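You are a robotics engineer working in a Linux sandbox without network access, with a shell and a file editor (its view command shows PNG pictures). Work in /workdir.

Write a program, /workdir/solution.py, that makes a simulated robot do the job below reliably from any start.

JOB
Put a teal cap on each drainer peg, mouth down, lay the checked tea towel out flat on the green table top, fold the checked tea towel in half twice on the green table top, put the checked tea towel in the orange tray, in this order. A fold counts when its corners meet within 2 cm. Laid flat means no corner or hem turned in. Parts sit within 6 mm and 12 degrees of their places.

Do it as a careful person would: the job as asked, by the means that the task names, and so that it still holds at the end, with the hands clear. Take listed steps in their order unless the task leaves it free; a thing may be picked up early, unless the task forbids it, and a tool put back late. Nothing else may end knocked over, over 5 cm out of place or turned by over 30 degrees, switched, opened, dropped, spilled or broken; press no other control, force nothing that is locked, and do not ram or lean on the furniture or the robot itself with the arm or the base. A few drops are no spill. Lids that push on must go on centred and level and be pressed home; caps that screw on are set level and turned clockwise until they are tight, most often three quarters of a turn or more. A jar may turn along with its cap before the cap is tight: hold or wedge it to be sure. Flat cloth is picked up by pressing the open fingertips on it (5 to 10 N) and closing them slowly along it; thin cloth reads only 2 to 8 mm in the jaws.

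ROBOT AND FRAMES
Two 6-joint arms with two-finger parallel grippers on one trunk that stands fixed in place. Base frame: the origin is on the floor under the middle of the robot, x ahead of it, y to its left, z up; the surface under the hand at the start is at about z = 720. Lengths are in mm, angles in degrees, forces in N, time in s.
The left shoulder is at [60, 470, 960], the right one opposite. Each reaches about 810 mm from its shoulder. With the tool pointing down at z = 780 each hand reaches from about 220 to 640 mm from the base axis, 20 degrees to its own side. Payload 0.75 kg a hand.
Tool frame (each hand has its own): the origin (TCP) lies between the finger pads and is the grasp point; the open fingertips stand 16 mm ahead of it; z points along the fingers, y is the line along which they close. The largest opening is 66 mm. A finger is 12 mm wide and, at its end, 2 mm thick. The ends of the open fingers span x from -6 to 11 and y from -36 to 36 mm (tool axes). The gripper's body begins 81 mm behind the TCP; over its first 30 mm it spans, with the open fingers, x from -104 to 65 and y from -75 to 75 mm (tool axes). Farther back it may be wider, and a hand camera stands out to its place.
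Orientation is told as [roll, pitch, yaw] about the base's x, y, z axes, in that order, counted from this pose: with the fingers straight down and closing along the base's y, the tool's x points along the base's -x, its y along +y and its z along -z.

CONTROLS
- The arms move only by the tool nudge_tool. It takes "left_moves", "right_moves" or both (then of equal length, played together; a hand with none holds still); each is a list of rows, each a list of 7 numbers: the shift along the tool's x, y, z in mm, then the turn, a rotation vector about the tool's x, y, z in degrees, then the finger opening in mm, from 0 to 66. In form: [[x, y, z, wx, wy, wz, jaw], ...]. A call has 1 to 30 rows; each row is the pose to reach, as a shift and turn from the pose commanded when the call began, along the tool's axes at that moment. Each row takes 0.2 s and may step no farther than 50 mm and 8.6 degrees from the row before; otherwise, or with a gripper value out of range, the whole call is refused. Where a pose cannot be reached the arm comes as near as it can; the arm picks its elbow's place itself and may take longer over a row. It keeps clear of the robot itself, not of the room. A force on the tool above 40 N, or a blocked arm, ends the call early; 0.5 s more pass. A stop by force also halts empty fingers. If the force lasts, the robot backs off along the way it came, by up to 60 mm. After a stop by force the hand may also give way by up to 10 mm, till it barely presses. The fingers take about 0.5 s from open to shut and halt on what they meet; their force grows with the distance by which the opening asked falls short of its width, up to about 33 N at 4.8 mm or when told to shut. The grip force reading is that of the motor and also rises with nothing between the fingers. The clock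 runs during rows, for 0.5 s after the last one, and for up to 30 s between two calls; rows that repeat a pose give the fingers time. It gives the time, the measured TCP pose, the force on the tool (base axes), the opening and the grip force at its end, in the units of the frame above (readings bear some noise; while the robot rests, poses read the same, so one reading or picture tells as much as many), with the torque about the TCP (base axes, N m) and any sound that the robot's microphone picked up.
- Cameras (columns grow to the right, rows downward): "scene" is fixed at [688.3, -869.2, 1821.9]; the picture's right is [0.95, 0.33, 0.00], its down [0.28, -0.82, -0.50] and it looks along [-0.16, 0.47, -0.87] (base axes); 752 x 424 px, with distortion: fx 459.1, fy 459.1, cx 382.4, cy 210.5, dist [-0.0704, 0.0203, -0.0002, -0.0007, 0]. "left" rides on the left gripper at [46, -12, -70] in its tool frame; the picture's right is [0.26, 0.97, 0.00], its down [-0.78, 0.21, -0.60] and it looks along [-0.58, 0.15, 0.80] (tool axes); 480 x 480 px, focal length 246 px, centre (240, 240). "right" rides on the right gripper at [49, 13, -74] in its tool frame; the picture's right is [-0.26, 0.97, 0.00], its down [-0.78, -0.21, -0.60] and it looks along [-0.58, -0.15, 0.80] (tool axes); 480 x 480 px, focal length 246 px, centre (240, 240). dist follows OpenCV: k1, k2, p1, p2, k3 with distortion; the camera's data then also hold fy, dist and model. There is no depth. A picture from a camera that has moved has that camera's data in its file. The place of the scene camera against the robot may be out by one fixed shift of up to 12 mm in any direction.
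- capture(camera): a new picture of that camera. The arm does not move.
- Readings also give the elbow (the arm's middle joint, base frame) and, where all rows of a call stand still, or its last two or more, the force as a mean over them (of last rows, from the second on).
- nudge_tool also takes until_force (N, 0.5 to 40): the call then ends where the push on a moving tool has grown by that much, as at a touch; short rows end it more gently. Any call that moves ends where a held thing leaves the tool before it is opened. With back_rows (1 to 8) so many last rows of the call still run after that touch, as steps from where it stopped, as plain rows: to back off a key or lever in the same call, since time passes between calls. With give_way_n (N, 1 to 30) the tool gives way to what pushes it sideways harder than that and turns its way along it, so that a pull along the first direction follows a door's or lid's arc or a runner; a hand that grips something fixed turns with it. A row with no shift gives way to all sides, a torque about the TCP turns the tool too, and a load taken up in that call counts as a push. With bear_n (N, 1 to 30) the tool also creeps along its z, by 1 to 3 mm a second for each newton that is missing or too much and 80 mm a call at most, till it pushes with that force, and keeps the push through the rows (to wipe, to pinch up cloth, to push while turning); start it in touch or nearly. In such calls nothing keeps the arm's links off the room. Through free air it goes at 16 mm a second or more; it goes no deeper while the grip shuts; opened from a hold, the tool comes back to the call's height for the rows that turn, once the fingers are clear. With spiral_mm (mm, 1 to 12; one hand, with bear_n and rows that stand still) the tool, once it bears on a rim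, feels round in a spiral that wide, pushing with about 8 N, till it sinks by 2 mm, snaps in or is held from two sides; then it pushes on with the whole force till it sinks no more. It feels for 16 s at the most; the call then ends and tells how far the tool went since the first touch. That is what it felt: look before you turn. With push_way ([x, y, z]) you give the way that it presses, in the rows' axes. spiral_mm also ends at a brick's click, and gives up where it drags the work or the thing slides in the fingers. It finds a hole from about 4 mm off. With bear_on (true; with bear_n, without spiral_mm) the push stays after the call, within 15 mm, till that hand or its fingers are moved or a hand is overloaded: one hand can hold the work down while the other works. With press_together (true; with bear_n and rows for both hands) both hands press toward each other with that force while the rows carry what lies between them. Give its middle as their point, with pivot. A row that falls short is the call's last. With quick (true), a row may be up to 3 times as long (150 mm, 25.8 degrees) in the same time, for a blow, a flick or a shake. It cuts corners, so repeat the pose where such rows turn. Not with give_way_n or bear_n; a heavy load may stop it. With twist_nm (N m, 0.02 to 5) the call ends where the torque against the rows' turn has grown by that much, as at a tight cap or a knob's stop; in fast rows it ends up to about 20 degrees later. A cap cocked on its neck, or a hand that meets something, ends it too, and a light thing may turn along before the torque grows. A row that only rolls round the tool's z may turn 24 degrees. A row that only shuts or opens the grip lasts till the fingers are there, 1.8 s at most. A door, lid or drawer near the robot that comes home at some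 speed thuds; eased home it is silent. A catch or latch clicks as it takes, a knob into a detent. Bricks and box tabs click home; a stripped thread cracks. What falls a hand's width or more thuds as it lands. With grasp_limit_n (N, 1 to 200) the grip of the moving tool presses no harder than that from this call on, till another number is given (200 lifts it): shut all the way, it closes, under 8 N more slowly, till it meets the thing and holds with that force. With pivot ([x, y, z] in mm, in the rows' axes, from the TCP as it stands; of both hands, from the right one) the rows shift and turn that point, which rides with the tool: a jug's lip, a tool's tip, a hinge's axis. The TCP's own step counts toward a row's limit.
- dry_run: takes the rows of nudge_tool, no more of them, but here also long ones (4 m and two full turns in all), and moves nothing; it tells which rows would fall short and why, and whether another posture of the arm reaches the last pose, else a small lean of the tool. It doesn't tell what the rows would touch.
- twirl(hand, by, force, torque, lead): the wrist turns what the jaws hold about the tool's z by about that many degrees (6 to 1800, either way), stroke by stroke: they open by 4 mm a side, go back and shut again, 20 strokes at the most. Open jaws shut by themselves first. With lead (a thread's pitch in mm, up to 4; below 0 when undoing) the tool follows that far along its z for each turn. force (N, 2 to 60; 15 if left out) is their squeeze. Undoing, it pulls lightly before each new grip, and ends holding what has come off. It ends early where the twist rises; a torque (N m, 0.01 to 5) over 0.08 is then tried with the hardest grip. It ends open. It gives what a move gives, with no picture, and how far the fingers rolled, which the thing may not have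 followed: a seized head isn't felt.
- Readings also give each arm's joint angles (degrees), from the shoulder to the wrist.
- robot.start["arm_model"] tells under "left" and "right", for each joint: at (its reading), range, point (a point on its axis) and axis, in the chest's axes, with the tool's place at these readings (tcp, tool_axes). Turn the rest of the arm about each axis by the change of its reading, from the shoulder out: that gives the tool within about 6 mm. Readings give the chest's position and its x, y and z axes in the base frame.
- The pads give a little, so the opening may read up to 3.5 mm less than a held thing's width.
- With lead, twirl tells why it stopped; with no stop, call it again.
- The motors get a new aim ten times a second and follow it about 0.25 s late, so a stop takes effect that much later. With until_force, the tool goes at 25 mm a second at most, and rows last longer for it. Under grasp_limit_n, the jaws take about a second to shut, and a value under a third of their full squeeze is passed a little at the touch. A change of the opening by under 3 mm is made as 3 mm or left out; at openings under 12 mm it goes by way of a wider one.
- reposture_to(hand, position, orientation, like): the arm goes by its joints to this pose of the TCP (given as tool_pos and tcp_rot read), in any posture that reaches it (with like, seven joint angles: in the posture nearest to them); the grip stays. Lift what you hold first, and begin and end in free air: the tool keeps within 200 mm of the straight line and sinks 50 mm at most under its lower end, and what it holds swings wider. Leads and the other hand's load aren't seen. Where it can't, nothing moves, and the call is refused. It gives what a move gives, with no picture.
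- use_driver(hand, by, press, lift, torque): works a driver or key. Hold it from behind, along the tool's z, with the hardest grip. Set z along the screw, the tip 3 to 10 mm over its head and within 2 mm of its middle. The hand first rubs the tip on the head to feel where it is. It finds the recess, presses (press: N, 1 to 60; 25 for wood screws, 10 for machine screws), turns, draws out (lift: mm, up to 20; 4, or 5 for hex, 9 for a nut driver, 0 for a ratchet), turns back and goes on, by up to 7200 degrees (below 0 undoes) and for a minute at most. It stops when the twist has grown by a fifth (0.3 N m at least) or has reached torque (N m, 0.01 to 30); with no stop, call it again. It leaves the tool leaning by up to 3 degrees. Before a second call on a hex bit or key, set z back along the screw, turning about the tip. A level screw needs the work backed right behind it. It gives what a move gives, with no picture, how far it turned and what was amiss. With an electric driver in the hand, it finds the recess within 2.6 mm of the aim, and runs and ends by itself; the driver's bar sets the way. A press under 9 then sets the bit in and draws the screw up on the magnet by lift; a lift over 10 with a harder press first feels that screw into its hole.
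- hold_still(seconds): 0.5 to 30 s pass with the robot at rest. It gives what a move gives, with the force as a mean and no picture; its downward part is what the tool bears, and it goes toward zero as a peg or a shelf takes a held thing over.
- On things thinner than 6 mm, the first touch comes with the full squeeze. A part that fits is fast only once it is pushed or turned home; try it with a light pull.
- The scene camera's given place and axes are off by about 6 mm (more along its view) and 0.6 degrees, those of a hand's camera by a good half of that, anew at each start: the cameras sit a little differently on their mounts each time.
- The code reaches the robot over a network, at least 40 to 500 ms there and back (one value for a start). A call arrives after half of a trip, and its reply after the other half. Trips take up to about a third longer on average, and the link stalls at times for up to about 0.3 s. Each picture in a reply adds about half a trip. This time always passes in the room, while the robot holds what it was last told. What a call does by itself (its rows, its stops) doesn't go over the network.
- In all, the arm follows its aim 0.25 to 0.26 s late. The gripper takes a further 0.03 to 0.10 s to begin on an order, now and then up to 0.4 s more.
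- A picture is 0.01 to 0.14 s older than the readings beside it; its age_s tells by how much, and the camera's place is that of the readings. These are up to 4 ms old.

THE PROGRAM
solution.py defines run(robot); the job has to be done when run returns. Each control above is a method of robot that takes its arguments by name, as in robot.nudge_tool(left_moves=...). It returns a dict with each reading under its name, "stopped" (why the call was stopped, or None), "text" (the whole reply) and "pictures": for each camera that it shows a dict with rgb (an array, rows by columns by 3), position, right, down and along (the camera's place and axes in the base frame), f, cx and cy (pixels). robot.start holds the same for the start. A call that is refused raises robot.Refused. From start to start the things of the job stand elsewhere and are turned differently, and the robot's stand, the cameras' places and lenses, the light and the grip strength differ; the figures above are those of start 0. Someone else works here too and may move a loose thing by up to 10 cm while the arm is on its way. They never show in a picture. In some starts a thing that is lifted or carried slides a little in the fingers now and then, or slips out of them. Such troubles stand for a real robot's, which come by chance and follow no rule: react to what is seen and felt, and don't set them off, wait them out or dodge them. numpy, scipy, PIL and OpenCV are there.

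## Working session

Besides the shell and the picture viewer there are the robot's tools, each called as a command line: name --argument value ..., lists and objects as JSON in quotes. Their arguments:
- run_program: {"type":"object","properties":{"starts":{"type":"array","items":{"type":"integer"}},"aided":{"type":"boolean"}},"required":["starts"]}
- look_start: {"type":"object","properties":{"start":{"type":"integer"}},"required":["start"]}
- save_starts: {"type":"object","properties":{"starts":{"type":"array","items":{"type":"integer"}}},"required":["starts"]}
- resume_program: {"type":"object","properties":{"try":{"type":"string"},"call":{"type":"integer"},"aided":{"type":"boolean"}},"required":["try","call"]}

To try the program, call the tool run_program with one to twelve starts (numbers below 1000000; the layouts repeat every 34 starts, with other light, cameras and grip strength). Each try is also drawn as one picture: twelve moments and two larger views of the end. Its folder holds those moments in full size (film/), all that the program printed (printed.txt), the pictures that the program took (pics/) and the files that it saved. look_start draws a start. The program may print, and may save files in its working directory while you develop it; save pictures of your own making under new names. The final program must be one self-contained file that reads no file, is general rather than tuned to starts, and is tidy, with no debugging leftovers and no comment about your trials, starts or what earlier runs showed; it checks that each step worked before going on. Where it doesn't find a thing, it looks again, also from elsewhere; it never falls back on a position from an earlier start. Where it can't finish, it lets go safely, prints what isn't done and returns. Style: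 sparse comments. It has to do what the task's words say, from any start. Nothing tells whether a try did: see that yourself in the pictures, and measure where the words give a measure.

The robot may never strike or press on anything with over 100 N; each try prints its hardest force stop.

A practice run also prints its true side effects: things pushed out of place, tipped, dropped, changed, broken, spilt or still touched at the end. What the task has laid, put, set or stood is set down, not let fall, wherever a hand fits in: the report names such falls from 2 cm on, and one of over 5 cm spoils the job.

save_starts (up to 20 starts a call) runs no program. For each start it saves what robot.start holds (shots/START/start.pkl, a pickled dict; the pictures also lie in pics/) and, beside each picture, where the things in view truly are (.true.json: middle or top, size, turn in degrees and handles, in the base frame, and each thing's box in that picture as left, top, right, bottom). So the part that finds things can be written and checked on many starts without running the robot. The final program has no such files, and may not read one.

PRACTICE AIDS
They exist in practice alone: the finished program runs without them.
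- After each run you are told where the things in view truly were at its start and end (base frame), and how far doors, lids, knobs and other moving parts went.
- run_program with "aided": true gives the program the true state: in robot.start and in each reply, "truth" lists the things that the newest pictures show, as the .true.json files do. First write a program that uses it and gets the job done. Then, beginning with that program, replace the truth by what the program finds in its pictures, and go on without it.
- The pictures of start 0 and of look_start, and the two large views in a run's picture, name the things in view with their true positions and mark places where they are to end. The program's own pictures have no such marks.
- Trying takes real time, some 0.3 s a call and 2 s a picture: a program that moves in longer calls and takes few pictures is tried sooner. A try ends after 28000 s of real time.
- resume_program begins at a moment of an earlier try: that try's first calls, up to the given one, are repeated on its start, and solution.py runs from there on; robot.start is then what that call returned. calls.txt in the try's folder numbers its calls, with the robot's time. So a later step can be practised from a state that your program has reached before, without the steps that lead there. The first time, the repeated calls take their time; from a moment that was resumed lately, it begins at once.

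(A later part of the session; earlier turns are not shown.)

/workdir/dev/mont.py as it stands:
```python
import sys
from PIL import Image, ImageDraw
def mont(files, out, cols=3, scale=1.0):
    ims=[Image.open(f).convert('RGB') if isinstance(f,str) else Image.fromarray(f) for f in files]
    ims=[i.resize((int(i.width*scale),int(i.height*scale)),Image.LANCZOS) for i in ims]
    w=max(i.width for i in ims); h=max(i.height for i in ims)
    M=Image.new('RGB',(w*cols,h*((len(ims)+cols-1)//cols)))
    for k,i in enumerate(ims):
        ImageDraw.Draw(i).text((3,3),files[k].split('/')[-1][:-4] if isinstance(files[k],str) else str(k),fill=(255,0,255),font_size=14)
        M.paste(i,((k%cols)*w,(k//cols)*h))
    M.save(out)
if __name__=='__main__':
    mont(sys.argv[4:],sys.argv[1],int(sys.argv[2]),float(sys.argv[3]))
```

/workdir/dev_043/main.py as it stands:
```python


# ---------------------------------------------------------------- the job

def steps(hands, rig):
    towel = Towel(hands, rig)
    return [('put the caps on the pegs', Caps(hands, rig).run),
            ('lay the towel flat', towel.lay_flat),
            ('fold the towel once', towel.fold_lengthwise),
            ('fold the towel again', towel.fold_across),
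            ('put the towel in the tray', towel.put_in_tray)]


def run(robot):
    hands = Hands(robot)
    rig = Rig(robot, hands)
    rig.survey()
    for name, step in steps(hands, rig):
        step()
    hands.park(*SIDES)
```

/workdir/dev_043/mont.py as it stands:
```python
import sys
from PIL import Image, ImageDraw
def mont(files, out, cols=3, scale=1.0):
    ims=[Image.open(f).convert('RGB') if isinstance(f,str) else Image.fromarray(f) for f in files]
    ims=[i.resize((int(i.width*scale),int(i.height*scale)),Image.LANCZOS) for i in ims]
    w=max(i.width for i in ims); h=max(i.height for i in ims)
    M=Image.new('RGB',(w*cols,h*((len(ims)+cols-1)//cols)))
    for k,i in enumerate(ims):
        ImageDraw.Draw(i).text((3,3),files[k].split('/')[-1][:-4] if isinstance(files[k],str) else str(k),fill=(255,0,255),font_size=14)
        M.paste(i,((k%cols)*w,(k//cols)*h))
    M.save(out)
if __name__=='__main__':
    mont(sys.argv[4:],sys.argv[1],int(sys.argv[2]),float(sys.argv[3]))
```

```bash
cd /workdir && cat dev/cloth.py dev/main.py
```

```text
# ---------------------------------------------------------------- towel

TOWEL = np.array([463., 316.])
STRIP, PACKET = TOWEL * [1, .5], TOWEL / 2
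CLOTH_Z = 722.
NEAREST = 278.


class Cloth:
    """The towel's footprint on the table."""

    def __init__(self, views, rig, z=CLOTH_Z, checked=.03):
        self.plan = plan = Plan(rig.outline(), 10, 1.5)
        verdicts = plan.vote(views, lambda v: np.where(v.pale, 1., -1. * (v.green | v.wood | v.orange)), z)
        checks = plan.vote(views, lambda v: v.blue * 2. - 1, z) > 0
        self.known = (verdicts != 0) & (depth_inside(plan.points, rig.outline()) > 0)
        self.known &= depth_inside(plan.points, rectangle(rig.board, BOARD_SIZE)) < -4
        pale = morph(self.known & (verdicts > 0), cv2.MORPH_OPEN, 1)
        patches = [blob for blob in blobs(pale, 200) if checks[blob].mean() >= checked]
        self.mask = np.zeros_like(pale)
        if patches:
            gaps = distance_transform_edt(~patches[0]) * plan.step
            self.mask = binary_fill_holes(np.any([blob for blob in patches if gaps[blob].min() < 90], 0))
        self.bare = self.known & (verdicts < 0) & ~self.mask
        self.points = plan.points[self.mask]
        self.area = len(self.points) * plan.step ** 2

    def fit(self, size):
        return self.plan.fit(self.mask * 1. - self.bare, size)

    def fills(self, size):
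        depth = depth_inside(self.plan.points, rectangle(self.fit(size), size))
        astray = (self.mask & (depth < -22)) | (self.bare & (depth > 22))
        return astray.sum() * self.plan.step ** 2 < 100 and self.area > .6 * size.prod()

    def change(self, earlier):
        lost = self.bare & morph(earlier.mask, cv2.MORPH_ERODE, 5)
        return lost.sum() * self.plan.step ** 2

    def corners(self, angle):
        """The outermost points along the diagonals, in the order of rectangle(); NaN where one is not in plain view."""
        found = []
        for diagonal in rectangle(np.array([0, 0, angle]), (2, 2)):
            reach = self.points @ unit(diagonal)
            corner = self.points[reach > reach.max() - 1.5].mean(0)
            around = norm(self.plan.points - corner) < 9
            found.append(corner if self.known[around].mean() > .85 else [np.nan] * 2)
        return np.array(found)

    def corner_near(self, guess, diagonal, within):
        """The outermost point along the diagonal, if it is in plain view and that near the guess."""
        points = self.points[norm(self.points - guess) < 70]
        if len(points):
            reach = points @ unit(diagonal)
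            corner = points[reach > reach.max() - 1.5].mean(0)
            if norm(corner - guess) < within and self.known[norm(self.plan.points - corner) < 5].mean() > .9:
                return corner
        return None

    def edge(self, start, way):
        line = start + np.arange(0, 80, .5)[:, None] * way
        return line[np.argmax(self.plan.at(self.mask * 1., line) < .5)]


class Spatula:
    """A hand held aslant, one finger above the other, so that the lower one can get under cloth."""

    def __init__(self, hands, side):
        self.hands, self.side, self.arm = hands, side, hands[side]
        self.sign = 1 if side == 'right' else -1
        self.floor = TABLE_Z

    def way(self, spot, wish, margin=10):
        """The direction nearest to the wish in which the wrist lets the fingers point."""
        outward = bearing(spot - self.arm.shoulder[:2])
        return heading(self.sign * max(self.sign * bearing(wish), self.sign * outward + margin))

    def at(self, spot, height, way, slope, flip=0., opening=0.):
        """The pose with the lower fingertip at that height; flip rolls the camera from the near side over the top."""
        for slope in np.arange(slope, 90, .5):
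            T = pose(UP, bearing(way) - 90 * self.sign, 0, self.sign * (90 - slope))
            T = T @ nudged([0, 0, 0, 0, 0, self.sign * flip])
            T[:3, 3] = at_height(spot, self.floor + height) + (opening / 2 * np.sign(T[2, 1]) + 3 * T[2, 1]) * T[:3, 1]
            if apply(T, BODY)[:, 2].min() > self.floor + 8:
                break
        return self.arm.eased(T, UP)

    def feel_table(self, spot, *stance):
        self.hands.follow({self.side: [self.at(spot, h, *stance) for h in (30, 9)]}, 15, settle=2)
        self.hands.press({self.side: self.at(spot, -2, *stance)}, 2)
        self.floor += self.arm.tip()[2, 3] - self.at(spot, 0, *stance)[2, 3]

    def clamp(self, spot, low, high, way, slope):
        """Brings the upper finger down on the lower one, which rises from low to high meanwhile; gives the opening."""
        jaws = np.linspace(self.arm.jaw, 0, 7)[1:]
        path = [self.at(spot, h, way, slope, 0, w) for h, w in zip(np.linspace(low, high, 7)[1:], jaws)]
        self.hands.drag({self.side: path}, {self.side: 0}, {self.side: jaws})
        self.hands.set_jaws({self.side: 0}, free=False, grasp_limit_n=200)
        self.arm.jaw = 0
        return self.arm.width

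    def scoop(self, spot, way, depth, height, slope, opening, climb=2.5):
        """Skims the table to get under a crease, raises it till the layers hang along the fingers, and shuts."""
        self.hands.move(self.side, self.at(spot - 40 * way, 60, way, 45, 0, opening), jaw=opening)
        self.feel_table(spot - 11 * way, way, 36, 0, opening)
        skim = [(d, climb * (max(d, 0) / depth) ** 2 - .5, 36) for d in np.linspace(-8, depth, 8)]
        rise = np.linspace(skim[-1], (depth + height / 4, height, slope), 5)[1:]
        for part in (skim, rise):
            path = [self.at(spot + d * way, h, way, s, 0, opening) for d, h, s in part]
            self.hands.drag({self.side: path}, {self.side: 0})
            peek('scoop', self, path[-1])
        return self.clamp(spot + rise[-1, 0] * way, height, height + 2, way, slope)

    def let_go(self, spot, way):
        self.hands.set_jaws({self.side: 30}, 2)
        self.hands.follow({self.side: [self.at(spot - back * way, height, way, slope, 0, 30)
                                       for back, height, slope in ((15, 14, 38), (45, 80, 55))]}, 12)


class Towel:
    def __init__(self, hands, rig):
        self.hands, self.rig = hands, rig
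        self.middle = None
        self.left, self.right = (Spatula(hands, side) for side in SIDES)

    def free_y(self):
        """The middle of the room that the spread towel needs beside the draining board."""
        return rectangle(self.rig.board, BOARD_SIZE)[:, 1].max() + 325

    def glance(self):
        return Cloth([self.rig.look(name) for name in ('scene', *SIDES)], self.rig)

    def inspect(self, enough=lambda cloth: True):
        """Looks at the towel with both hands, from more places until the footprint is good enough."""
        views = []
        if self.middle is None:
            cloth = Cloth([self.rig.look('scene')], self.rig)
            self.middle = cloth.points.mean(0) if cloth.area else self.rig.table[:2] + [-100, 350]
        for back, apart, z, yaw in ((60, 140, 900, 0), (0, 210, 930, 40), (110, 170, 1000, -30)):
            x, y = np.clip(self.middle[0] - back, 320, 480), np.clip(self.middle[1], -40, 400)
            spots = {'left': [x, y + apart, z], 'right': [x, min(y - apart, -60), z]}
            self.hands.follow({s: [self.hands[s].eased(pose(spots[s], yaw * k, -10))] for s, k in zip(SIDES, (-1, 1))},
                              40, {s: 66 for s in SIDES})
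            views += [self.rig.look(name) for name in ('scene', *SIDES)]
            cloth = Cloth(views, self.rig)
            if cloth.area > 5000:
                self.middle = cloth.points.mean(0)
                if enough(cloth):
                    return cloth
        if cloth.area < 5000:
            raise Trouble('the towel is not in sight')
        return cloth

    def folds(self):
        """How often the towel is folded, going by its footprint; None if that has no such shape."""
        def count(cloth):
            return next((i for i, size in enumerate((TOWEL, STRIP, PACKET)) if cloth.fills(size)), None)

        return count(self.inspect(lambda cloth: count(cloth) is not None))

    def approach(self, cloth, goals, opening):
        """Brings the hands just over their goals; backs off if the towel no longer lies as it did."""
        self.hands.follow({s: [shifted(T, 80 * UP), shifted(T, 28 * UP)] for s, T in goals.items()},
                          jaws={s: opening for s in goals})
        if self.glance().change(cloth) < 1200:
            self.hands.follow({s: [shifted(T, 10 * UP)] for s, T in goals.items()}, 8, settle=1.5 if opening else 4)
            return True
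        self.hands.rise(goals, 70)
        return False

    def glide(self, cloth, paths):
        """Slides the towel under the closed fingertips."""
        starts = {s: path[0] for s, path in paths.items()}
        if self.approach(cloth, starts, 0):
            self.hands.press(starts, 4)
            self.hands.drag(paths, dict.fromkeys(paths, 4))
            self.hands.rise(paths, 70)

    def swivel(self, cloth, place, goal, spot, early=0.):
        """Turns and shifts the towel to the goal with two fingertips that draw it taut between them."""
        t = np.linspace(0, 1, 30)[:, None]
        angles = place[2] + t[:, 0] * (goal[2] - place[2])
        u, centres = heading(angles).T, place[:2] + t * (1 + early * (1 - t)) * (goal[:2] - place[:2])
        paths = {}
        for side, k in zip(SIDES, (1, -1)):
            spots = itertools.product(np.arange(spot[0], 20, -5), spot[1] * np.array([1, 1.12, 1.25, .8]))
            tracks = [centres + k * (1 + .02 * t) * (a * u + b * across(u))
                      for a, b in sorted(spots, key=lambda other: norm(np.subtract(other, spot)))]
            tracks = [p for p in tracks if p[:, 0].min() > NEAREST and norm(p - self.hands[side].shoulder[:2]).max() < 692]
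            if not tracks:
                raise Trouble('the towel is out of reach')
            paths[side] = [self.hands[side].eased(pose(at_height(p, CLOTH_Z), angle - angles.mean()))
                           for p, angle in zip(tracks[0], angles)]
        self.glide(cloth, paths)
        self.middle = goal[:2]

    def smooth(self, cloth, corners, i, slack):
        """Draws the side from corner i to the next one out to its length."""
        way = unit(corners[(i + 1) % 4] - corners[i])
        ends = [(corners[i], -way), (corners[(i + 1) % 4], way)]
        if i % 2:
            jobs = dict(zip(SIDES, sorted(ends, key=lambda end: -end[0][1])))
        else:
            jobs = {'left' if i else 'right': max(ends, key=lambda end: end[0][0])}
        paths = {}
        for side, (corner, outward) in jobs.items():
            spots = corner + 25 * across(way) + np.linspace(-30, slack / len(jobs) - 24, 8)[:, None] * outward
            paths[side] = [self.hands[side].eased(pose(at_height(p, CLOTH_Z))) for p in spots]
        self.glide(cloth, paths)

    def lay_flat(self):
        goal = np.array([450., self.free_y(), 90])
        for _ in range(8):
            cloth = self.inspect()
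            place = cloth.fit(TOWEL)
            place[2] = wrap(place[2] - 50, 180) + 50
            if place[2] < 15 and (place[:2] - 135 * heading(place[2]) - 100 * heading(place[2] + 90))[0] < NEAREST:
                self.swivel(cloth, place, goal + [15, 25, place[2] - 50], (170, 115), .5)
                continue
            if abs(place[2] - 90) > 15 or norm(place[:2] - goal[:2]) > 40 or rectangle(place, TOWEL)[2, 0] < NEAREST:
                self.swivel(cloth, place, goal, (170, 100 if place[2] < 90 else -100), .8)
                continue
            cloth, corners = self.outline(TOWEL, cloth)
            slack = np.tile(TOWEL[::-1], 2) - norm(np.roll(corners, -1, 0) - corners)
            if slack.max() < 20:
                return
            self.smooth(cloth, corners, slack.argmax(), slack.max())
        raise Trouble('the towel does not come to lie flat')

    def grip(self, side, spot, yaw, lean=0., z=CLOTH_Z):
        T = pose(at_height(spot, z), yaw, lean)
        return self.hands[side].eased(T, T[:3, 1])

    def pinch(self, grips, force):
        for _ in range(3):
            self.hands.press(grips, force)
            rows = int(max(self.hands[s].width for s in grips) / 5) + 1
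            if not self.hands.set_jaws({s: 0 for s in grips}, rows, free=False, grasp_limit_n=200)['stopped']:
                break
            for side in grips:
                self.hands[side].jaw = min(self.hands[side].width, 66)
        for side in grips:
            self.hands[side].jaw = 0
        return self.holding(grips)

    def holding(self, sides):
        return all(self.hands[s].width > 1 for s in sides)

    def check_hold(self, sides):
        if not self.holding(sides):
            raise Trouble('the towel has slipped out of the fingers')

    def unpinch(self, grips, opening):
        """Spreads the gathered cloth again and lifts the hands off it."""
        self.hands.press(grips, 4)
        self.hands.set_jaws({s: opening for s in grips}, 8, free=False)
        self.hands.rise(grips, 70)

    def lift(self, grips, height):
        self.hands.follow({s: [self.hands[s].eased(shifted(T, h * UP)) for h in np.linspace(40, height, 4)]
                           for s, T in grips.items()}, 15)

    def drape(self, holds, end, way, slope, opening, floor=TABLE_Z):
        """Lowers the hanging cloth while moving along the way, so that it trails and lies down with its fold at the end."""
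        def at(side, back, height, tilt):
            offset, yaw, lean = holds[side]
            R = turn(at_height(across(way), 0) * tilt) @ pose([0, 0, 0], yaw, lean)[:3, :3]
            return self.hands[side].eased(frame(at_height(end + offset - back * way, floor + height), R))

        tilt = slope[-1][2]
        self.hands.follow({s: [at(s, *slope[0])] for s in holds}, 20)
        self.hands.follow({s: [at(s, *spot) for spot in slope[1:]] for s in holds}, 15)
        jaws = [*np.linspace(0, opening, 9)[1:], opening]
        paths = {s: [at(s, -w / 2, 14 + w / 2 * np.sin(np.radians(tilt)), tilt) for w in jaws] for s in holds}
        self.hands.send({s: self.hands[s].aims(self.hands[s].joint_path(p)) for s, p in paths.items()},
                        {s: jaws for s in holds})
        self.hands.follow({s: [at(s, -opening / 2 - 10, 80, tilt / 2)] for s in holds}, 15)
        self.middle = end - way * slope[0][0] * .4

    def outline(self, size, cloth=None):
        """The footprint and its corners: near right, far right, far left, near left."""
        def plain(cloth):
            return np.isfinite(cloth.corners(wrap(cloth.fit(size)[2], 90))).all()

        if cloth is None or not plain(cloth):
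            cloth = self.inspect(plain)
        place = cloth.fit(size)
        angle = wrap(place[2], 90)
        fitted = rectangle([*place[:2], angle], size if abs(place[2]) < 45 else size[::-1])
        corners = cloth.corners(angle)
        return cloth, np.where(np.isfinite(corners), corners, fitted)

    def fold_lengthwise(self):
        """Pinches both ends of the long middle line, lifts, and lays the two hanging halves down together."""
        for _ in range(4):
            cloth, corners = self.outline(TOWEL)
            v = unit((corners[2:] - corners[:2]).mean(0))
            centre = corners.mean(0)
            half = (corners[2:] - corners[:2]).mean(0) @ v / 2 - 22
            grips = {s: self.grip(s, centre + k * half * v, bearing(v) - 90 - 90 * k) for s, k in zip(SIDES, (1, -1))}
            if not self.approach(cloth, grips, 44):
                continue
            if not self.pinch(grips, 7):
                self.unpinch(grips, 44)
                continue
            self.lift(grips, 190)
            self.check_hold(grips)
            holds = {s: (np.array([0, k * (half + 3)]), -90 * k, 0) for s, k in zip(SIDES, (1, -1))}
            self.drape(holds, np.array([328., self.free_y()]), heading(180),
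                       [(275, 185, 0), (260, 162, 0), (150, 115, 5), (85, 80, 15), (20, 35, 25), (0, 14, 25)], 44)
            return
        raise Trouble('the towel cannot be pinched')

    def fold_once(self):
        if self.folds() != 1:
            self.lay_flat()
            self.fold_lengthwise()
            if self.folds() != 1:
                raise Trouble('the first fold has not come out')


# ---------------------------------------------------------------- the job

def steps(hands, rig):
    caps, towel = Caps(hands, rig), Towel(hands, rig)
    return [('find the table, the drainer and the tray', rig.survey),
            ('put a cap on each peg', caps.run),
            ('lay the towel flat', towel.lay_flat),
            ('fold the towel in half', towel.fold_once),
            ('fold it in half again', towel.fold_again),
            ('put it in the tray', towel.put_away),
            ('see that the caps are still on', caps.run),
            ('bring the hands clear', lambda: hands.park(*SIDES))]


def attempt(action):
    """Gives what kept the action from its end, or None."""
    try:
        action()
    except Exception as trouble:
        peek('trouble', trouble)
        return trouble
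    return None


def run(robot):
    hands = Hands(robot)
    todo = steps(hands, Rig(robot, hands))
    for i, (_, step) in enumerate(todo):
        for _ in range(3):
            trouble = attempt(step)
            if trouble is None:
                break
            for action in (hands.set_down, hands.back_out, hands.unwind):
                attempt(action)
        else:
            print('Not done: %s (%s).' % ('; '.join(name for name, _ in todo[i:]), trouble))
            return
    print('The job is done.')
```

```bash
cd /workdir && cat dev/x13.py dev/x11.py dev/traces.py show2.sh; head -70 dev/fold.py
```

```text
V = dict(slope=34 if START % 2 else 28, loop=[(9, 202, 15, 100), (97, 170, 25, 120), (146, 122, 30, 138)])
if START >= 218 or START == 1: V['loop'] = [(20, 185, 15, 100), (80, 145, 25, 120), (136, 102, 32, 138)]
old_release = Towel.release
def release(self, holds, u):
    flipped = self.left.arm.tip()[:2, 0] @ u > 0
    old_release(self, holds, u)
    if flipped:
        n = across(u); t = SPY[0].towel()
        if 'i' in S: log('  shape top', t['top_z'] - 720, 'middle', rel(np.array(t['centre'][:2]) + S['rig'].board[:2] - SPY[0].board, tc()[S['i'][3]], u))
        for i, a in enumerate((-35, -110)):
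            spot = holds[0] + a * u + 85 * n
            self.hands.move('left', self.left.at(spot, 14, self.left.way(spot, -n, 18), 36, 178, 66), 20, 66)
            if 'i' in S: v = S['rig'].look('left'); save('side%d' % i, np.clip(v.rgb * (80 / v.felt_bright), 0, 255).astype(np.uint8))
        self.hands.move('left', self.left.at(spot + 60 * u, 70, self.left.way(spot, -n, 18), 44, 178, 66), 20, 66)
Towel.release = release

VARIANTS = eval(open('/workdir/dev/variants.txt').read())
V = dict(h=100); V.update(VARIANTS.get(START, {}))
SHOTS = []; S = {}
def shot(cam, at=None, r=80, v=None):
    v = v or S['rig'].look(cam); im = v.rgb
    if at is not None:
        u, w = np.clip(v.project(np.array(at, float)).astype(int), 0, im.shape[1::-1]); im = cv2.copyMakeBorder(im, 200, 200, 200, 200, 0)[w + 200 - r:w + 200 + r, u + 200 - r:u + 200 + r]
    SHOTS.append(cv2.resize(np.clip(im * (85 / v.felt_bright), 0, 255).astype(np.uint8), (240, 240), interpolation=cv2.INTER_CUBIC if at is not None else cv2.INTER_AREA))
    save('strip', np.hstack(SHOTS))
def tc():
    t = SPY[0].towel()
    return np.array(t['own_corners']) + [*S['rig'].board[:2] - SPY[0].board, -720] if t else np.zeros((4, 3))
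def rel(P, o, u): return None if P is None else ri((np.array(P)[..., :2] - o[:2]) @ np.array([u, across(u)]).T)
def near(): C = tc()[S['i'][:2]]; return [a + [round(z)] for a, z in zip(rel(C, S['o'], S['u']), C[:, 2])]
def stack(u): C = tc()[S['i']]; return [a + [round(z)] for a, z in zip(rel(C, C[3], u), C[:, 2])][:3]
def peek(tag, who, *a):
    if tag == 'force':
        who.force = np.array(a[0].get(who.side + '_mean force', a[0][who.side + '_ft_force']))
    elif tag == 'trouble':
        log('TROUBLE', SPY[0].n, ' | '.join(l.strip() for l in traceback.format_exc().split('\n') if l.strip().startswith('File') or not l.startswith(' '))[-330:].replace('File "solution.py", ', ''))
    elif tag == 'found':
        S['rig'] = who.rig; C = tc(); S['u'] = a[2]; S['i'] = np.argsort(C[:, :2] @ a[2]); S['o'] = C[S['i'][0]]; S['stage'] = 1
        log('FOUND', VARIANTS.get(START), 'theta', ri(bearing(a[2])), 'corner', rel(a[0], S['o'], a[2]), 'bend', rel(a[1], S['o'], a[2]), near())
    elif tag == 'scoop':
        T = who.arm.tip(); shot(who.side, apply(T, [0, who.arm.width / 2 * -np.sign(T[2, 1]), 0]), 90)
        log('  scoop floor', round(who.floor - 720, 1), 'miss', fmt(T[:3, 3] - a[0][:3, 3]), 'F', ri(who.arm.force), near() if S['stage'] == 1 else stack(S['u']))
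    elif tag == 'lead':
        S.setdefault('L', []).append(ri(who.arm.tip()[:3, 3] - a[0][:3, 3]))
        if len(S['L']) in (2, 3, 4, 6): shot('left', who.arm.tip()[:3, 3], 170)
        if len(S['L']) == 6: log('  lead', S.pop('L')[:3], near())
    elif tag in ('crease', 'raised', 'clamped'):
        shot(who.side, who.arm.tip()[:3, 3], 170); log(' ', tag, near(), who.arm.width)
    elif tag == 'lifted':
        shot('left', v=a[0]); T = who.arm.tip(); log(' ', tag, near(), 'flap', a[1] and round(a[1], 1), ri((tc()[S['i'][0]] + [0, 0, 720] - T[:3, 3]) @ T[:3, :3]), SPY[0].n)
    elif tag == 'high':
        true = tc()[S['i'][3]]; log('  high guess', rel(a[0], true, S['u']), 'found', rel(a[1], true, S['u']), 'end', rel(a[2], true, S['u']))
    elif tag == 'low':
        true = tc()[S['i'][3]]; S['u'] = a[2]; log('  low was', rel(a[0], true, S['u']), 'found', rel(a[1], true, S['u']), 'u', ri(bearing(a[2])))
    elif tag in ('down', 'open', 'laid'):
        if who.side == 'right': return
        shot('left'); T = who.arm.tip(); log(' ', tag, stack(S['u']), *(['tip', rel(T[:2, 3], tc()[S['i'][3]], S['u']), 'swing', ri(bearing(T[:2, 0]) - bearing(S['u']))] if tag == 'down' else []))
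    elif tag == 'packet':
        S['stage'] = 2; S['u'] = a[1]; log('PACKET', ri(a[0]), ri(bearing(a[1])), stack(a[1]))
    else:
        shot('right'); S['u'] = heading(90) if tag != 'taken' else S['u']; log(' ', tag, stack(S['u']), who.arm.width, ri(tc()[:, :2].mean(0) - S['rig'].tray[:2]), *a)
trace(Rig, 'locate_tray', lambda s, a, r: fmt(s.tray - s.table))
trace(Caps, 'take_stock', lambda s, a, r: (r[0], len(r[1]), truth_line('caps')) if len(r[0]) in (0, ) or len(r[0]) != len(r[1]) else None)
trace(Caps, 'pick', lambda s, a, r: None if r else (r, s.arm.width, truth_line('caps')))
def show_held(s, a, r):
    c = min((t for t in SPY[0].truth or [] if 'bottle' in t['name']), key=lambda t: norm(t['centre'] - s.arm.tip()[:3, 3]), default=None)
    s.heldlog = getattr(s, 'heldlog', []) + [(round(r[0, 3], 1), c and c['tilt'])]
    return None
trace(Caps, 'held', show_held)
def show_put(s, a, r):
    h, s.heldlog = getattr(s, 'heldlog', []), []
    return None if len(h) == 1 and abs(h[0][0]) < 3 and (h[0][1] or 0) < 3 and s.arm.width > 40 else str(h).replace('np.float64', '')
trace(Caps, 'put', show_put)
trace(Towel, 'inspect', snap_cloth)
trace(Cloth, 'change', lambda s, a, r: r if r > 100 else None)
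trace(Towel, 'pinch', lambda s, a, r: [(s.hands[k].width, s.hands.pressed[k]) for k, T in a[0].items()])
old_follow = Hands.follow
def new_follow(self, paths, step=30., jaws=None, settle=0.):
    n0 = SPY[0].n; old_follow(self, paths, step, jaws, settle)
    if step <= 8 and list(paths) == ['right'] and norm(self['right'].tip()[:2, 3] - self['right'].goal[:2, 3]) > 3:
        a = self['right']; log('      f', SPY[0].n, 'calls', SPY[0].n - n0, 'z', ri(a.goal[2, 3]), 'miss', fmt(a.tip()[:3, 3] - a.goal[:3, 3]), 'Fz', a.force[2])
Hands.follow = new_follow

FIRST = 1
trace(Towel, 'smooth', lambda s, a, r: (int(a[2]), ri(a[3])))
old_press = Hands.press
def new_press(self, goals, force):
    r = old_press(self, goals, force); self.pressed = {s: ri(self[s].tip()[:3, 3] - T[:3, 3]) + [round(self[s].force[2])] for s, T in goals.items()}; return r
Hands.press = new_press
LAST = 5

trace(Towel, 'folds', lambda s, a, r: str(r))
trace(Rig, 'tray_in_place', lambda s, a, r: None if r else 'TRAY MOVED')
trace(Rig, 'calibrate', lambda s, a, r: fmt(np.array(r) * 10))
#!/bin/bash
# show2.sh RUN pattern : one line a start with the matching log lines
cd /workdir; for d in $(ls -d runs/$1_start* | sort -V); do echo -n "${d##*start}: "; grep -h -- "$2" $d/log.txt | sed "s/\.0\b//g; s/, /,/g; s/  */ /g; s/'//g; s/open [0-9.]* //" | cut -c1-${3:-170} | tr '\n' '|'; echo; done

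    def close_up(self, sides, z):
        return Cloth([self.rig.look(side) for side in sides], self.rig, z, 0)

    def lay_out_strip(self):
        """Turns the strip so that both hands can point at its near end from the sides; gives its corners."""
        goal = np.array([527., 22., -18.])
        for _ in range(6):
            cloth = self.inspect()
            place = cloth.fit(STRIP)
            place[2] = wrap(place[2] + 60, 180) - 60
            if (np.abs(place - goal) < [20, 25, 7]).all():
                return self.outline(STRIP, cloth)[1]
            if abs(place[2]) > 45:
                self.swivel(cloth, np.r_[place[:2], place[2] % 180], goal + [-5, 0, 180], (130, -40), .3)
            else:
                self.swivel(cloth, place, goal, (130, 40))
        raise Trouble('the folded towel does not slide into place')

    def lead(self, legs):
        """Runs both hands through legs of poses, taking out after each leg what the left one has strayed."""
        stray = np.zeros(3)
        for left, right in legs:
            self.hands.drag({'left': [shifted(T, -stray) for T in left], 'right': right}, dict.fromkeys(SIDES, 0))
            stray += .6 * (self.hands['left'].tip()[:3, 3] - left[-1][:3, 3])
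            peek('lead', self.left, left[-1])

    def trace_hem(self, bend, corner, spot, u):
        """The right hand raises the crease; the left one's lower finger enters under the end and runs along it to the spot."""
        left, right, n = self.left, self.right, across(u)
        crease = right.arm.tip()[:2, 3]

        def tent(t):
            return right.at(crease + t * (12 * n + 8 * u), 17 + 36 * t, right.way(crease, n, 12 + 6 * t), 36 - 21 * t)

        def on_end(c, a):
            return bend + c * unit(corner - bend) + a * u

        def stance(p, askew):
            way = heading(bearing(-n) + askew * wrap(bearing(left.way(p, u)) - bearing(-n)))
            return way, 37, 20 * askew, 66

        c, d = 48, 22
        outside = on_end(c + 12, -22)
        self.hands.follow({'right': [tent(0), tent(1)]}, 10)
        self.hands.move('left', left.at(outside + 30 * n, 90, left.way(outside, u, 25), 50, 0, 66), jaw=66)
        left.feel_table(outside, *stance(outside, 1))
        self.hands.move('left', left.at(outside, 8, *stance(outside, 1)), 4)
        peek('raised', left)
        stops = np.array([[*outside, 8, 1, 1], [*on_end(c + 6, -8), 2.5, 1, 1], [*on_end(c, 13), 2.5, 1, 1],
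                          [*on_end(c + 30, d), 3, 1, 1], [*on_end(norm(corner - bend) - 45, d + 3), 4, .6, 1],
                          [*spot - 8 * n, 4, 0, .4], [*spot, 3, 0, 0]])
        legs = [np.linspace(a, b, 6 + 3 * (b[4] < 1))[1:] for a, b in zip(stops, stops[1:])]
        self.lead([([left.at(s[:2], s[2], *stance(s[:2], s[4])) for s in leg], [tent(s[3]) for s in leg]) for leg in legs])
        return left.clamp(spot, 3, 9, -n, 37)

    def carry(self, holds, u, stops, step):
        """Moves both hands, pointing at each other, through stops: (along, height, slope, flip)."""
        self.hands.follow({hand.side: [hand.at(p + a * u, h, hand.way(p + a * u, hand.sign * across(u), 18), slope,
                                               min(flip, 174 - 4 * hand.sign)) for a, h, slope, flip in stops]
                           for hand, p in zip((self.left, self.right), holds)}, step)

    def release(self, holds, u):
        """One hand after the other lowers its hold, opens a little and draws its fingers out, the left one under the corner."""
        for hand, spot, height, askew in ((self.right, holds[1], 21, 0), (self.left, holds[0], 13, .9)):
            way, flipped = hand.sign * across(u), hand.arm.tip()[:2, 0] @ u > 0
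            stance = hand.way(spot, way, 18), 41 - 3 * hand.sign, (174 - 4 * hand.sign) * flipped
            self.hands.move(hand.side, hand.at(spot, height, *stance), 8, settle=1.2 if hand is self.left else 0)
            peek('down', hand)
            self.hands.set_jaws({hand.side: 14}, 3)
```

```bash
cd /workdir && sed -n 360,468p dev/core.py; ./show2.sh 060 "high g\| low \| down \|laid\|shape\|taken\|  end\|TROUBLE\|MOVED" 75
```

```text
                T = arm.tip()
                room = max(min(T[2, 3], apply(T, BODY)[:, 2].min()) - TABLE_Z - 6, 0)
                aims[side] = arm.aims(arm.joint_path([arm.eased(shifted(T, -h * UP)) for h in np.linspace(0, room, 20)]))
        if aims:
            self.send(aims, until_force=15)
            self.set_jaws({s: min(self[s].width + 20, 66) for s in aims}, 3)

    def back_out(self):
        """Draws the fingers out along their length and lifts the hands."""
        backs = {s: arm.tip() @ frame([0, 0, -40]) for s, arm in self.arms.items() if arm.tip()[2, 3] < 840}
        if backs:
            self.follow({s: [self[s].eased(shifted(T, h * UP)) for h in (10, 110)] for s, T in backs.items()}, 15)

    def unwind(self):
        """Parks the hands by their joints, however the wrists are turned."""
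        paths = {s: np.linspace(arm.q, arm.solve(arm.parked, arm.rest), 60) for s, arm in self.arms.items()}
        for part in (slice(30), slice(30, 60)):
            self.send({s: path[part] for s, path in paths.items()}, {s: [66] * 30 for s in paths})


# ---------------------------------------------------------------- pictures

def finger_points(local, sign, width):
    return (np.array(local, float) + [0, width / 2, 0]) * [1, sign, 1]


def finger_outline(width):
    """Points on the edges of the fingers that the hand's camera sees against the room, and their directions."""
    edges = [([8.3, 3, 16], [17.1, 19, -25], np.linspace(.08, .6, 12)),
             ([-1, 0, 16], [8.3, 0, 16], np.linspace(.2, .8, 6)),
             ([-20.5, 5, -40], [-1, 0, 16], np.linspace(.1, .95, 16))]
    points, ways = [], []
    for sign, (a, b, shares) in itertools.product((-1, 1), edges):
        a, b = finger_points([a, b], sign, width)
        points += [a + t * (b - a) for t in shares]
        ways += [-sign * unit(b - a)] * len(shares)
    return np.array(points), np.array(ways)


FINGER_HULL = [[-2, -1, 17], [9.3, -1, 17], [9.3, 4, 17], [19, 20, -25], [24, 32, -48], [22, 45, -52],
               [-29, 5, -60], [-29, 50, -60], [-25, 0, -75]]


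class View:
    """One picture, with its camera's pose and its colours sorted."""

    def __init__(self, name, picture, arm=None):
        self.name, self.arm = name, arm
        self.rgb = picture['rgb']
        axes = np.c_[picture['right'], picture['down'], picture['along']]
        self.given = frame(picture['position'], Rotation.from_matrix(axes).as_matrix())
        self.T = self.given
        self.given_f = self.f = np.array([picture['f'], picture.get('fy', picture['f'])], float)
        self.centre = np.array([picture['cx'], picture['cy']]) - .5
        self.dist = np.array(picture.get('dist', np.zeros(5)), float)
        self.hidden = np.zeros(self.rgb.shape[:2], bool)
        if arm:
            self.q, self.width = arm.q.copy(), arm.width
        self.smooth = cv2.GaussianBlur(self.rgb.astype(np.float32), (0, 0), 1.)
        self.sort_colours()

    def sort_colours(self):
        r, g, b = np.moveaxis(np.log(self.smooth + 4), -1, 0)
        self.verdant, self.cool = 2 * g - r - b, b - r
        self.bright = self.smooth.max(2)
        felt = (self.verdant > .5) & (np.abs(self.cool - .15) < .4) & (self.bright > 30)
        self.felt_bright = 80.
        if felt.sum() > 4000:
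            self.cool = self.cool - np.median(self.cool[felt]) + .17
            self.felt_bright = np.median(self.bright[felt])
        self.green = (self.verdant > .4) & (np.abs(self.cool - .13) < .33) & (self.bright > 15)
        self.teal = (self.verdant > .55) & (self.cool > .5) & (self.bright > 25)
        self.orange = (self.cool < -1.) & (self.verdant < .5) & (self.bright > 40)
        self.wood = (self.cool < -.3) & (self.cool > -1.05) & (np.abs(self.verdant - .2) < .25) & (self.bright > 40)
        self.pale = (self.cool > -.45) & (np.abs(self.verdant) < .27) & (self.bright > .5 * self.felt_bright)
        self.blue = (self.cool > .22) & (self.verdant < .25) & (self.bright > .6 * self.felt_bright)

    def project(self, points, T=None, f=None):
        T = self.T if T is None else T
        local = (np.asarray(points, float) - T[:3, 3]) @ T[:3, :3]
        flat = local[..., :2] / np.maximum(local[..., 2:], 1.)
        if self.dist.any():
            k1, k2, p1, p2, k3 = self.dist
            x, y = flat[..., 0], flat[..., 1]
            r2 = np.minimum(x * x + y * y, 2.)
            tangential = np.stack([2 * p1 * x * y + p2 * (r2 + 2 * x * x), p1 * (r2 + 2 * y * y) + 2 * p2 * x * y], -1)
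            flat = flat * (1 + r2 * (k1 + r2 * (k2 + r2 * k3)))[..., None] + tangential
        return flat * (self.f if f is None else f) + self.centre

    def rays(self, uv):
        flat = (np.asarray(uv, float) - self.centre) / self.f
        if self.dist.any():
            flat = cv2.undistortPoints(flat.reshape(-1, 1, 2), np.eye(3), self.dist).reshape(flat.shape)
        return at_height(flat, 1.) @ self.T[:3, :3].T

    def ground(self, uv, z=TABLE_Z):
        rays = self.rays(uv)
        return (self.T[:3, 3] + rays * ((z - self.T[2, 3]) / np.minimum(rays[..., 2:], -1e-3)))[..., :2]

    def sees(self, points):
        ahead = (np.asarray(points) - self.T[:3, 3]) @ self.T[:3, 2] > 10
        return ahead & (sample(self.hidden.astype(np.float32), self.project(points), 1.) < .01)

    def normals(self, points, ways, T=None):
        uv = self.project(points, T)
        return uv, across(unit(self.project(points + ways, T) - uv))

    def mask_fingers(self):
        T = self.arm.mount @ nudged(self.arm.mount_error)
212:  high guess [-1,-4] found [-8,3] end [-14,-148]| low was [-7,2] found [-9,2] u -21| down [[1,-13,26],[-17,-12,31],[-13,0,1]] tip [-39,-30] swing -1| laid [[3,-2,2],[-14,-1,4],[-13,0,1]]| shape top 33 middle [-110,-78]| taken [[0,4,4],[-11,1,4],[-13,1,1]] 3.6 [-82,532]| end [[-8,6,9],[-8,0,7],[-11,-2,5]] 66 [-91,75] 1.0279615605435108 True|
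213:  high guess [-3,-7] found [-5,-1] end [-8,-154]| low was [-5,-1] found [-3,-1] u -21| down [[2,-16,34],[-18,-12,34],[-12,-2,1]] tip [-33,-34] swing 0| laid [[2,-5,4],[-11,-2,4],[-13,-2,1]]| shape top 26 middle [-114,-79]| taken [[2,-1,4],[-10,0,4],[-12,0,1]] 3.5 [-68,545]| end [[-9,3,10],[-11,0,8],[-12,1,5]] 66 [-79,96] 1.0339899390327254 True|
214:  high guess [2,-5] found [-3,-1] end [-6,-157]| low was [-3,-1] found [-3,-1] u -21| down [[3,-18,28],[-17,-15,31],[-13,-2,1]] tip [-34,-34] swing -1| laid [[7,-6,1],[-10,-5,4],[-13,-2,1]]| shape top 35 middle [-108,-81]| taken [[9,-5,1],[-8,-5,4],[-12,-2,1]] 3.5 [-125,597]| end [[7,5,7],[-1,0,7],[-16,1,5]] 65.9 [-79,86] 1.0253164556962024 True|
215:  high guess [3,-1] found [-3,-2] end [-10,-153]| low was [-3,-2] found [-2,1] u -22| down [[-1,-12,27],[-17,-13,32],[-13,-2,1]] tip [-35,-33] swing 0| laid [[0,-3,3],[-16,-2,6],[-13,-2,1]]| shape top 28 middle [-109,-82]| taken [[-1,2,4],[-14,0,4],[-13,0,1]] 7 [-126,584]| end [[-6,10,9],[-7,2,8],[-13,2,5]] 66 [-52,92] 1.0616097547639227 True|
216:  high guess [2,-6] found [-2,-5] end [-6,-161]| low was [-2,-5] found [0,-2] u -21| down [[1,-19,35],[-20,-13,35],[-15,-3,1]] tip [-29,-35] swing -1| laid [[3,-7,2],[-12,-1,4],[-15,-3,1]]| shape top 27 middle [-114,-80]| taken [[1,-3,2],[-11,0,4],[-14,-1,1]] 2.9 [-122,602]| end [[-11,6,10],[-10,0,8],[-14,0,5]] 65.7 [-76,104] 1.053489898023348 True|
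217:  high guess [11,-7] found [2,6] end [-3,-160]| low was [2,6] found [2,0] u -22| down [[3,-19,31],[-14,-13,30],[-12,-3,1]] tip [-32,-33] swing -1| laid [[5,-3,4],[-5,-2,3],[-12,-3,1]]| shape top 28 middle [-106,-82]| taken [[4,-1,3],[-5,-1,3],[-12,-3,1]] 3.7 [-68,600]| end [[-10,8,8],[-9,2,7],[-8,-2,5]] 66 [-82,96] 0.9999726604150149 True|
218:  high guess [-1,6] found None end None| low was [-1,6] found [-4,1] u -18| down [[1,-17,30],[-19,-15,30],[-13,-1,1]] tip [-34,-31] swing -1| laid [[2,-5,4],[-10,-5,4],[-13,-1,1]]| shape top 30 middle [-115,-77]| taken [[0,-3,4],[-10,-5,4],[-12,-2,1]] 3 [-131,586]| end [[-10,3,10],[-11,-3,8],[-10,-2,5]] 66 [-83,94] 1.010860650135331 True|
219:  high guess [2,2] found [-4,1] end [-9,-151]| low was [-4,1] found [-2,3] u -18| down [[1,-12,30],[-18,-12,35],[-12,-1,1]] tip [-32,-30] swing -1| laid [[3,-3,2],[-13,0,4],[-13,0,1]]| shape top 44 middle [-114,-77]| taken [[1,-1,3],[-14,1,4],[-12,-1,1]] 3.3 [-91,536]| end [[-7,7,10],[-13,2,8],[-12,2,5]] 66 [-67,96] 1.0233480055772752 True|
220:  high guess [-3,3] found None end None| low was [-3,3] found [-5,4] u -18| down [[-1,-12,27],[-21,-11,34],[-12,1,1]] tip [-34,-30] swing -1| laid [[4,-6,3],[-12,0,4],[-12,1,1]]| shape top 29 middle [-113,-75]| taken [[3,-5,3],[-12,1,4],[-12,1,1]] 2.4 [-136,598]| end [[-11,6,10],[-12,2,8],[-13,4,5]] 65.8 [-62,116] 1.042724936435465 True|
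221:  high guess [6,-16] found None end None| low was [6,-16] found [1,1] u -20| down [[6,-20,28],[-13,-14,30],[-14,-1,1]] tip [-32,-31] swing -1| laid [[5,-12,2],[-9,-7,4],[-14,-1,1]]| shape top 32 middle [-113,-81]| taken [[1,-7,4],[-10,-6,4],[-14,-1,1]] 3.5 [-130,601]| end [[-9,-1,9],[-8,-7,8],[-14,1,5]] 66 [-74,88] 1.027838532411078 True|
222:  high guess [9,-4] found None end None| low was [9,-4] found [-1,1] u -19| down [[0,-15,29],[-18,-13,33],[-13,-2,1]] tip [-33,-32] swing -1| laid [[3,-5,4],[-9,-1,4],[-13,-2,1]]| shape top 27 middle [-110,-82]| taken [[-1,-1,5],[-9,0,4],[-12,-1,1]] 4 [-132,596]| end [[-9,6,9],[-8,1,8],[-13,1,5]] 65.9 [-74,89] 1.0137518112475052 True|
223:  high guess [-1,-6] found None end None| low was [-1,-6] found [-2,0] u -21| down [[1,-17,28],[-17,-14,33],[-13,-1,1]] tip [-36,-36] swing -2| laid [[3,-12,4],[-12,-6,4],[-13,-1,1]]| shape top 28 middle [-114,-80]| taken [[1,-8,3],[-11,-4,4],[-13,0,1]] 3.7 [-123,593]| end [[-7,-2,10],[-10,-6,8],[-11,0,5]] 65.6 [-73,100] 1.0378653252043635 Tr|
```

```bash
cd /workdir && ls runs/060_start221 runs/060_start221/pics | head -120; cat dev/pics.py; cat dev/ld.py
```

```text
runs/060_start221:
c024.jpg
c037.jpg
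c041.jpg
c045.jpg
c049.jpg
c069.jpg
c073.jpg
c077.jpg
c090.jpg
c102.jpg
c164.jpg
c171.jpg
c184.jpg
calls.txt
film
film.png
log.txt
pics
printed.txt
rec.pkl
side0.jpg
side1.jpg
solution.py
strip.jpg

runs/060_start221/pics:
000_left.json
000_left.png
000_right.json
000_right.png
000_scene.json
000_scene.png
002_scene.json
002_scene.png
003_right.json
003_right.png
004_left.json
004_left.png
006_left.json
006_left.png
007_right.json
007_right.png
010_left.json
010_left.png
011_right.json
011_right.png
013_left.json
013_left.png
014_right.json
014_right.png
017_left.json
017_left.png
018_right.json
018_right.png
021_left.json
021_left.png
022_right.json
022_right.png
023_scene.json
023_scene.png
026_scene.json
026_scene.png
027_left.json
027_left.png
028_right.json
028_right.png
031_scene.json
031_scene.png
032_left.json
032_left.png
033_right.json
033_right.png
043_scene.json
043_scene.png
044_left.json
044_left.png
045_right.json
045_right.png
047_scene.json
047_scene.png
048_left.json
048_left.png
049_right.json
049_right.png
051_scene.json
051_scene.png
052_left.json
052_left.png
053_right.json
053_right.png
055_scene.json
055_scene.png
056_left.json
056_left.png
057_right.json
057_right.png
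060_scene.json
060_scene.png
061_left.json
061_left.png
062_right.json
062_right.png
081_scene.json
081_scene.png
082_left.json
082_left.png
083_right.json
083_right.png
085_scene.json
085_scene.png
086_left.json
086_left.png
087_right.json
087_right.png
089_scene.json
089_scene.png
090_left.json
090_left.png
091_right.json
"""pics.py out cols size x0,y0,x1,y1 run:call[,call] ... : crops of recorded pictures; run: alone lists the captures"""
import sys; sys.path.insert(0,'/workdir/dev')
from ld import *
if sys.argv[1]=='ls':
    for run in sys.argv[2:]:
        print(run, ' '.join('%d%s'%(n,kw['camera'][0]) for n,(name,kw,q) in enumerate(load_rec(run)) if name=='capture' and n>20))
    sys.exit()
out,cols,size=sys.argv[1],int(sys.argv[2]),int(sys.argv[3]); box=list(map(int,sys.argv[4].split(','))); T=[]
for spec in sys.argv[5:]:
    run,calls=spec.split(':'); R=load_rec(run)
    if calls[0]=='-': calls=','.join(str(n) for n in eval('np.array([n for n,r in enumerate(R) if r[1].get("camera")=="left"])[np.r_[%s]]'%calls.replace('~',':')))
    for n in calls.split(','):
        name,kw,q=R[int(n)]; im=q['pictures'][kw['camera']]['rgb'][box[1]:box[3],box[0]:box[2]]
        im=np.clip(im*(215/np.percentile(im,97)),0,255).astype(np.uint8)
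        im=cv2.resize(im,(size,size*(box[3]-box[1])//(box[2]-box[0])),interpolation=cv2.INTER_CUBIC)[...,::-1].copy()
        if os.environ.get('ROT'): im=cv2.rotate(im,cv2.ROTATE_90_CLOCKWISE if os.environ['ROT']=='1' else cv2.ROTATE_90_COUNTERCLOCKWISE)
        cv2.putText(im,run[9:]+':'+n,(3,14),0,.45,(255,0,255),1); T.append(im)
while len(T)%cols: T.append(T[0]*0)
cv2.imwrite(out,np.vstack([np.hstack(T[i:i+cols]) for i in range(0,len(T),cols)]))
"""offline: rebuild the rig from a try's record"""
import sys, os, pickle, importlib.util, numpy as np, cv2
sys.path.insert(0, '/workdir/dev')
from mont import mont
def module(*parts):
    src = ''.join(open('/workdir/dev/' + p).read() for p in parts)
    m = type(sys)('m'); exec(compile(src, 'parts', 'exec'), m.__dict__); return m
def load_rec(p):
    f = open('/workdir/runs/%s/rec.pkl' % p, 'rb'); R = []
    while True:
        try: R.append(pickle.load(f))
        except EOFError: return R
class Replay:
    def __init__(s, R): s.R = R; s.n = 0; s.start = R[0][2]
    def __getattr__(s, name):
        def call(**kw):
            s.n += 1; assert s.R[s.n][0] == name, (s.n, name, s.R[s.n][0]); return s.R[s.n][2]
        return call
def rig_of(m, run):
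    r = Replay(load_rec(run)); H = m.Hands(r); rig = m.Rig(r, H); rig.survey(); return r, H, rig
def views_of(m, r, H, rig):
    """all later pictures: (call, view, truth)"""
    out = []
    while r.n + 1 < len(r.R):
        name, kw, q = r.R[r.n + 1]
        if name == 'capture': v = rig.look(kw['camera']); out.append((r.n, v, q.get('truth')))
        else:
            r.n += 1
            if 'left_width' in q:
                for a in H.arms.values(): a.read(q)
    return out
```

```bash
cd /workdir && export OMP_NUM_THREADS=1; python3 dev/pics.py ls 060_start218 060_start221 060_start213 | tr ' ' '\n' | tail -0; for s in 218 221 213; do python3 dev/pics.py ls 060_start$s; grep -n "lifted" runs/060_start$s/log.txt; done
```

```text
060_start218 22s 23l 24r 26s 27l 28r 35s 36l 37r 39s 40l 41r 43s 44l 45r 47s 48l 49r 51s 52l 53r 65s 66l 67r 69s 70l 71r 73s 74l 75r 77s 78l 79r 86s 87l 88r 90s 91l 92r 94s 95l 96r 98s 99l 100r 102l 103r 109r 111r 114r 120l 123l 125l 127l 130l 133l 135l 138l 139r 141l 147l 149l 151l 153l 155l 160s 161l 162r 164r 165s 167s 168l 169r 171s 172l 173r 180s 181l 182r 185r 192r 194r 197r 198s 201r 203r 207r 208s 209r
24:  lifted [[4, -6, 59], [18, -9, 63]] flap 27.4 [27, 4, -21] 135
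060_start221 22s 23l 24r 26s 27l 28r 35s 36l 37r 39s 40l 41r 43s 44l 45r 47s 48l 49r 51s 52l 53r 67s 68l 69r 71s 72l 73r 75s 76l 77r 79s 80l 81r 88s 89l 90r 92s 93l 94r 96s 97l 98r 100s 101l 102r 104l 105r 111r 113r 116r 122l 125l 127l 129l 132l 135l 137l 140l 141r 143l 149l 151l 153l 155l 157l 162s 163l 164r 166r 167s 169s 170l 171r 173s 174l 175r 182s 183l 184r 187r 193r 195r 198r 199s 202r 204r 208r 209s 210r
24:  lifted [[-1, -7, 54], [13, -8, 63]] flap 35.8 [35, 5, -16] 137
060_start213 22s 23l 24r 26s 27l 28r 37s 38l 39r 41s 42l 43r 45s 46l 47r 49s 50l 51r 53s 54l 55r 70s 71l 72r 74s 75l 76r 78s 79l 80r 82s 83l 84r 91s 92l 93r 95l 96r 103r 105r 108r 116l 119l 121l 123l 126l 129l 131l 134l 135r 137l 143l 145l 147l 149l 151l 156s 157l 158r 160r 161s 163s 164l 165r 167s 168l 169r 176s 177l 178r 181r 187r 189r 192r 193s 196r 198r 202r 203s 204r
23:  lifted [[5, 0, 55], [18, -5, 65]] flap 28.1 [25, 8, -24] 131
```

```bash
cd /workdir && export OMP_NUM_THREADS=1; python3 dev/pics.py v/high.png 4 400 0,0,480,480 060_start218:138,139 060_start221:140,141 060_start213:134,135 060_start218:141 060_start221:143; python3 dev/mont.py v/side.png 4 0.75 runs/060_start21{4,7,8,9}/side0.jpg runs/060_start21{4,7,8,9}/side1.jpg
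```

```text
(no output)
```

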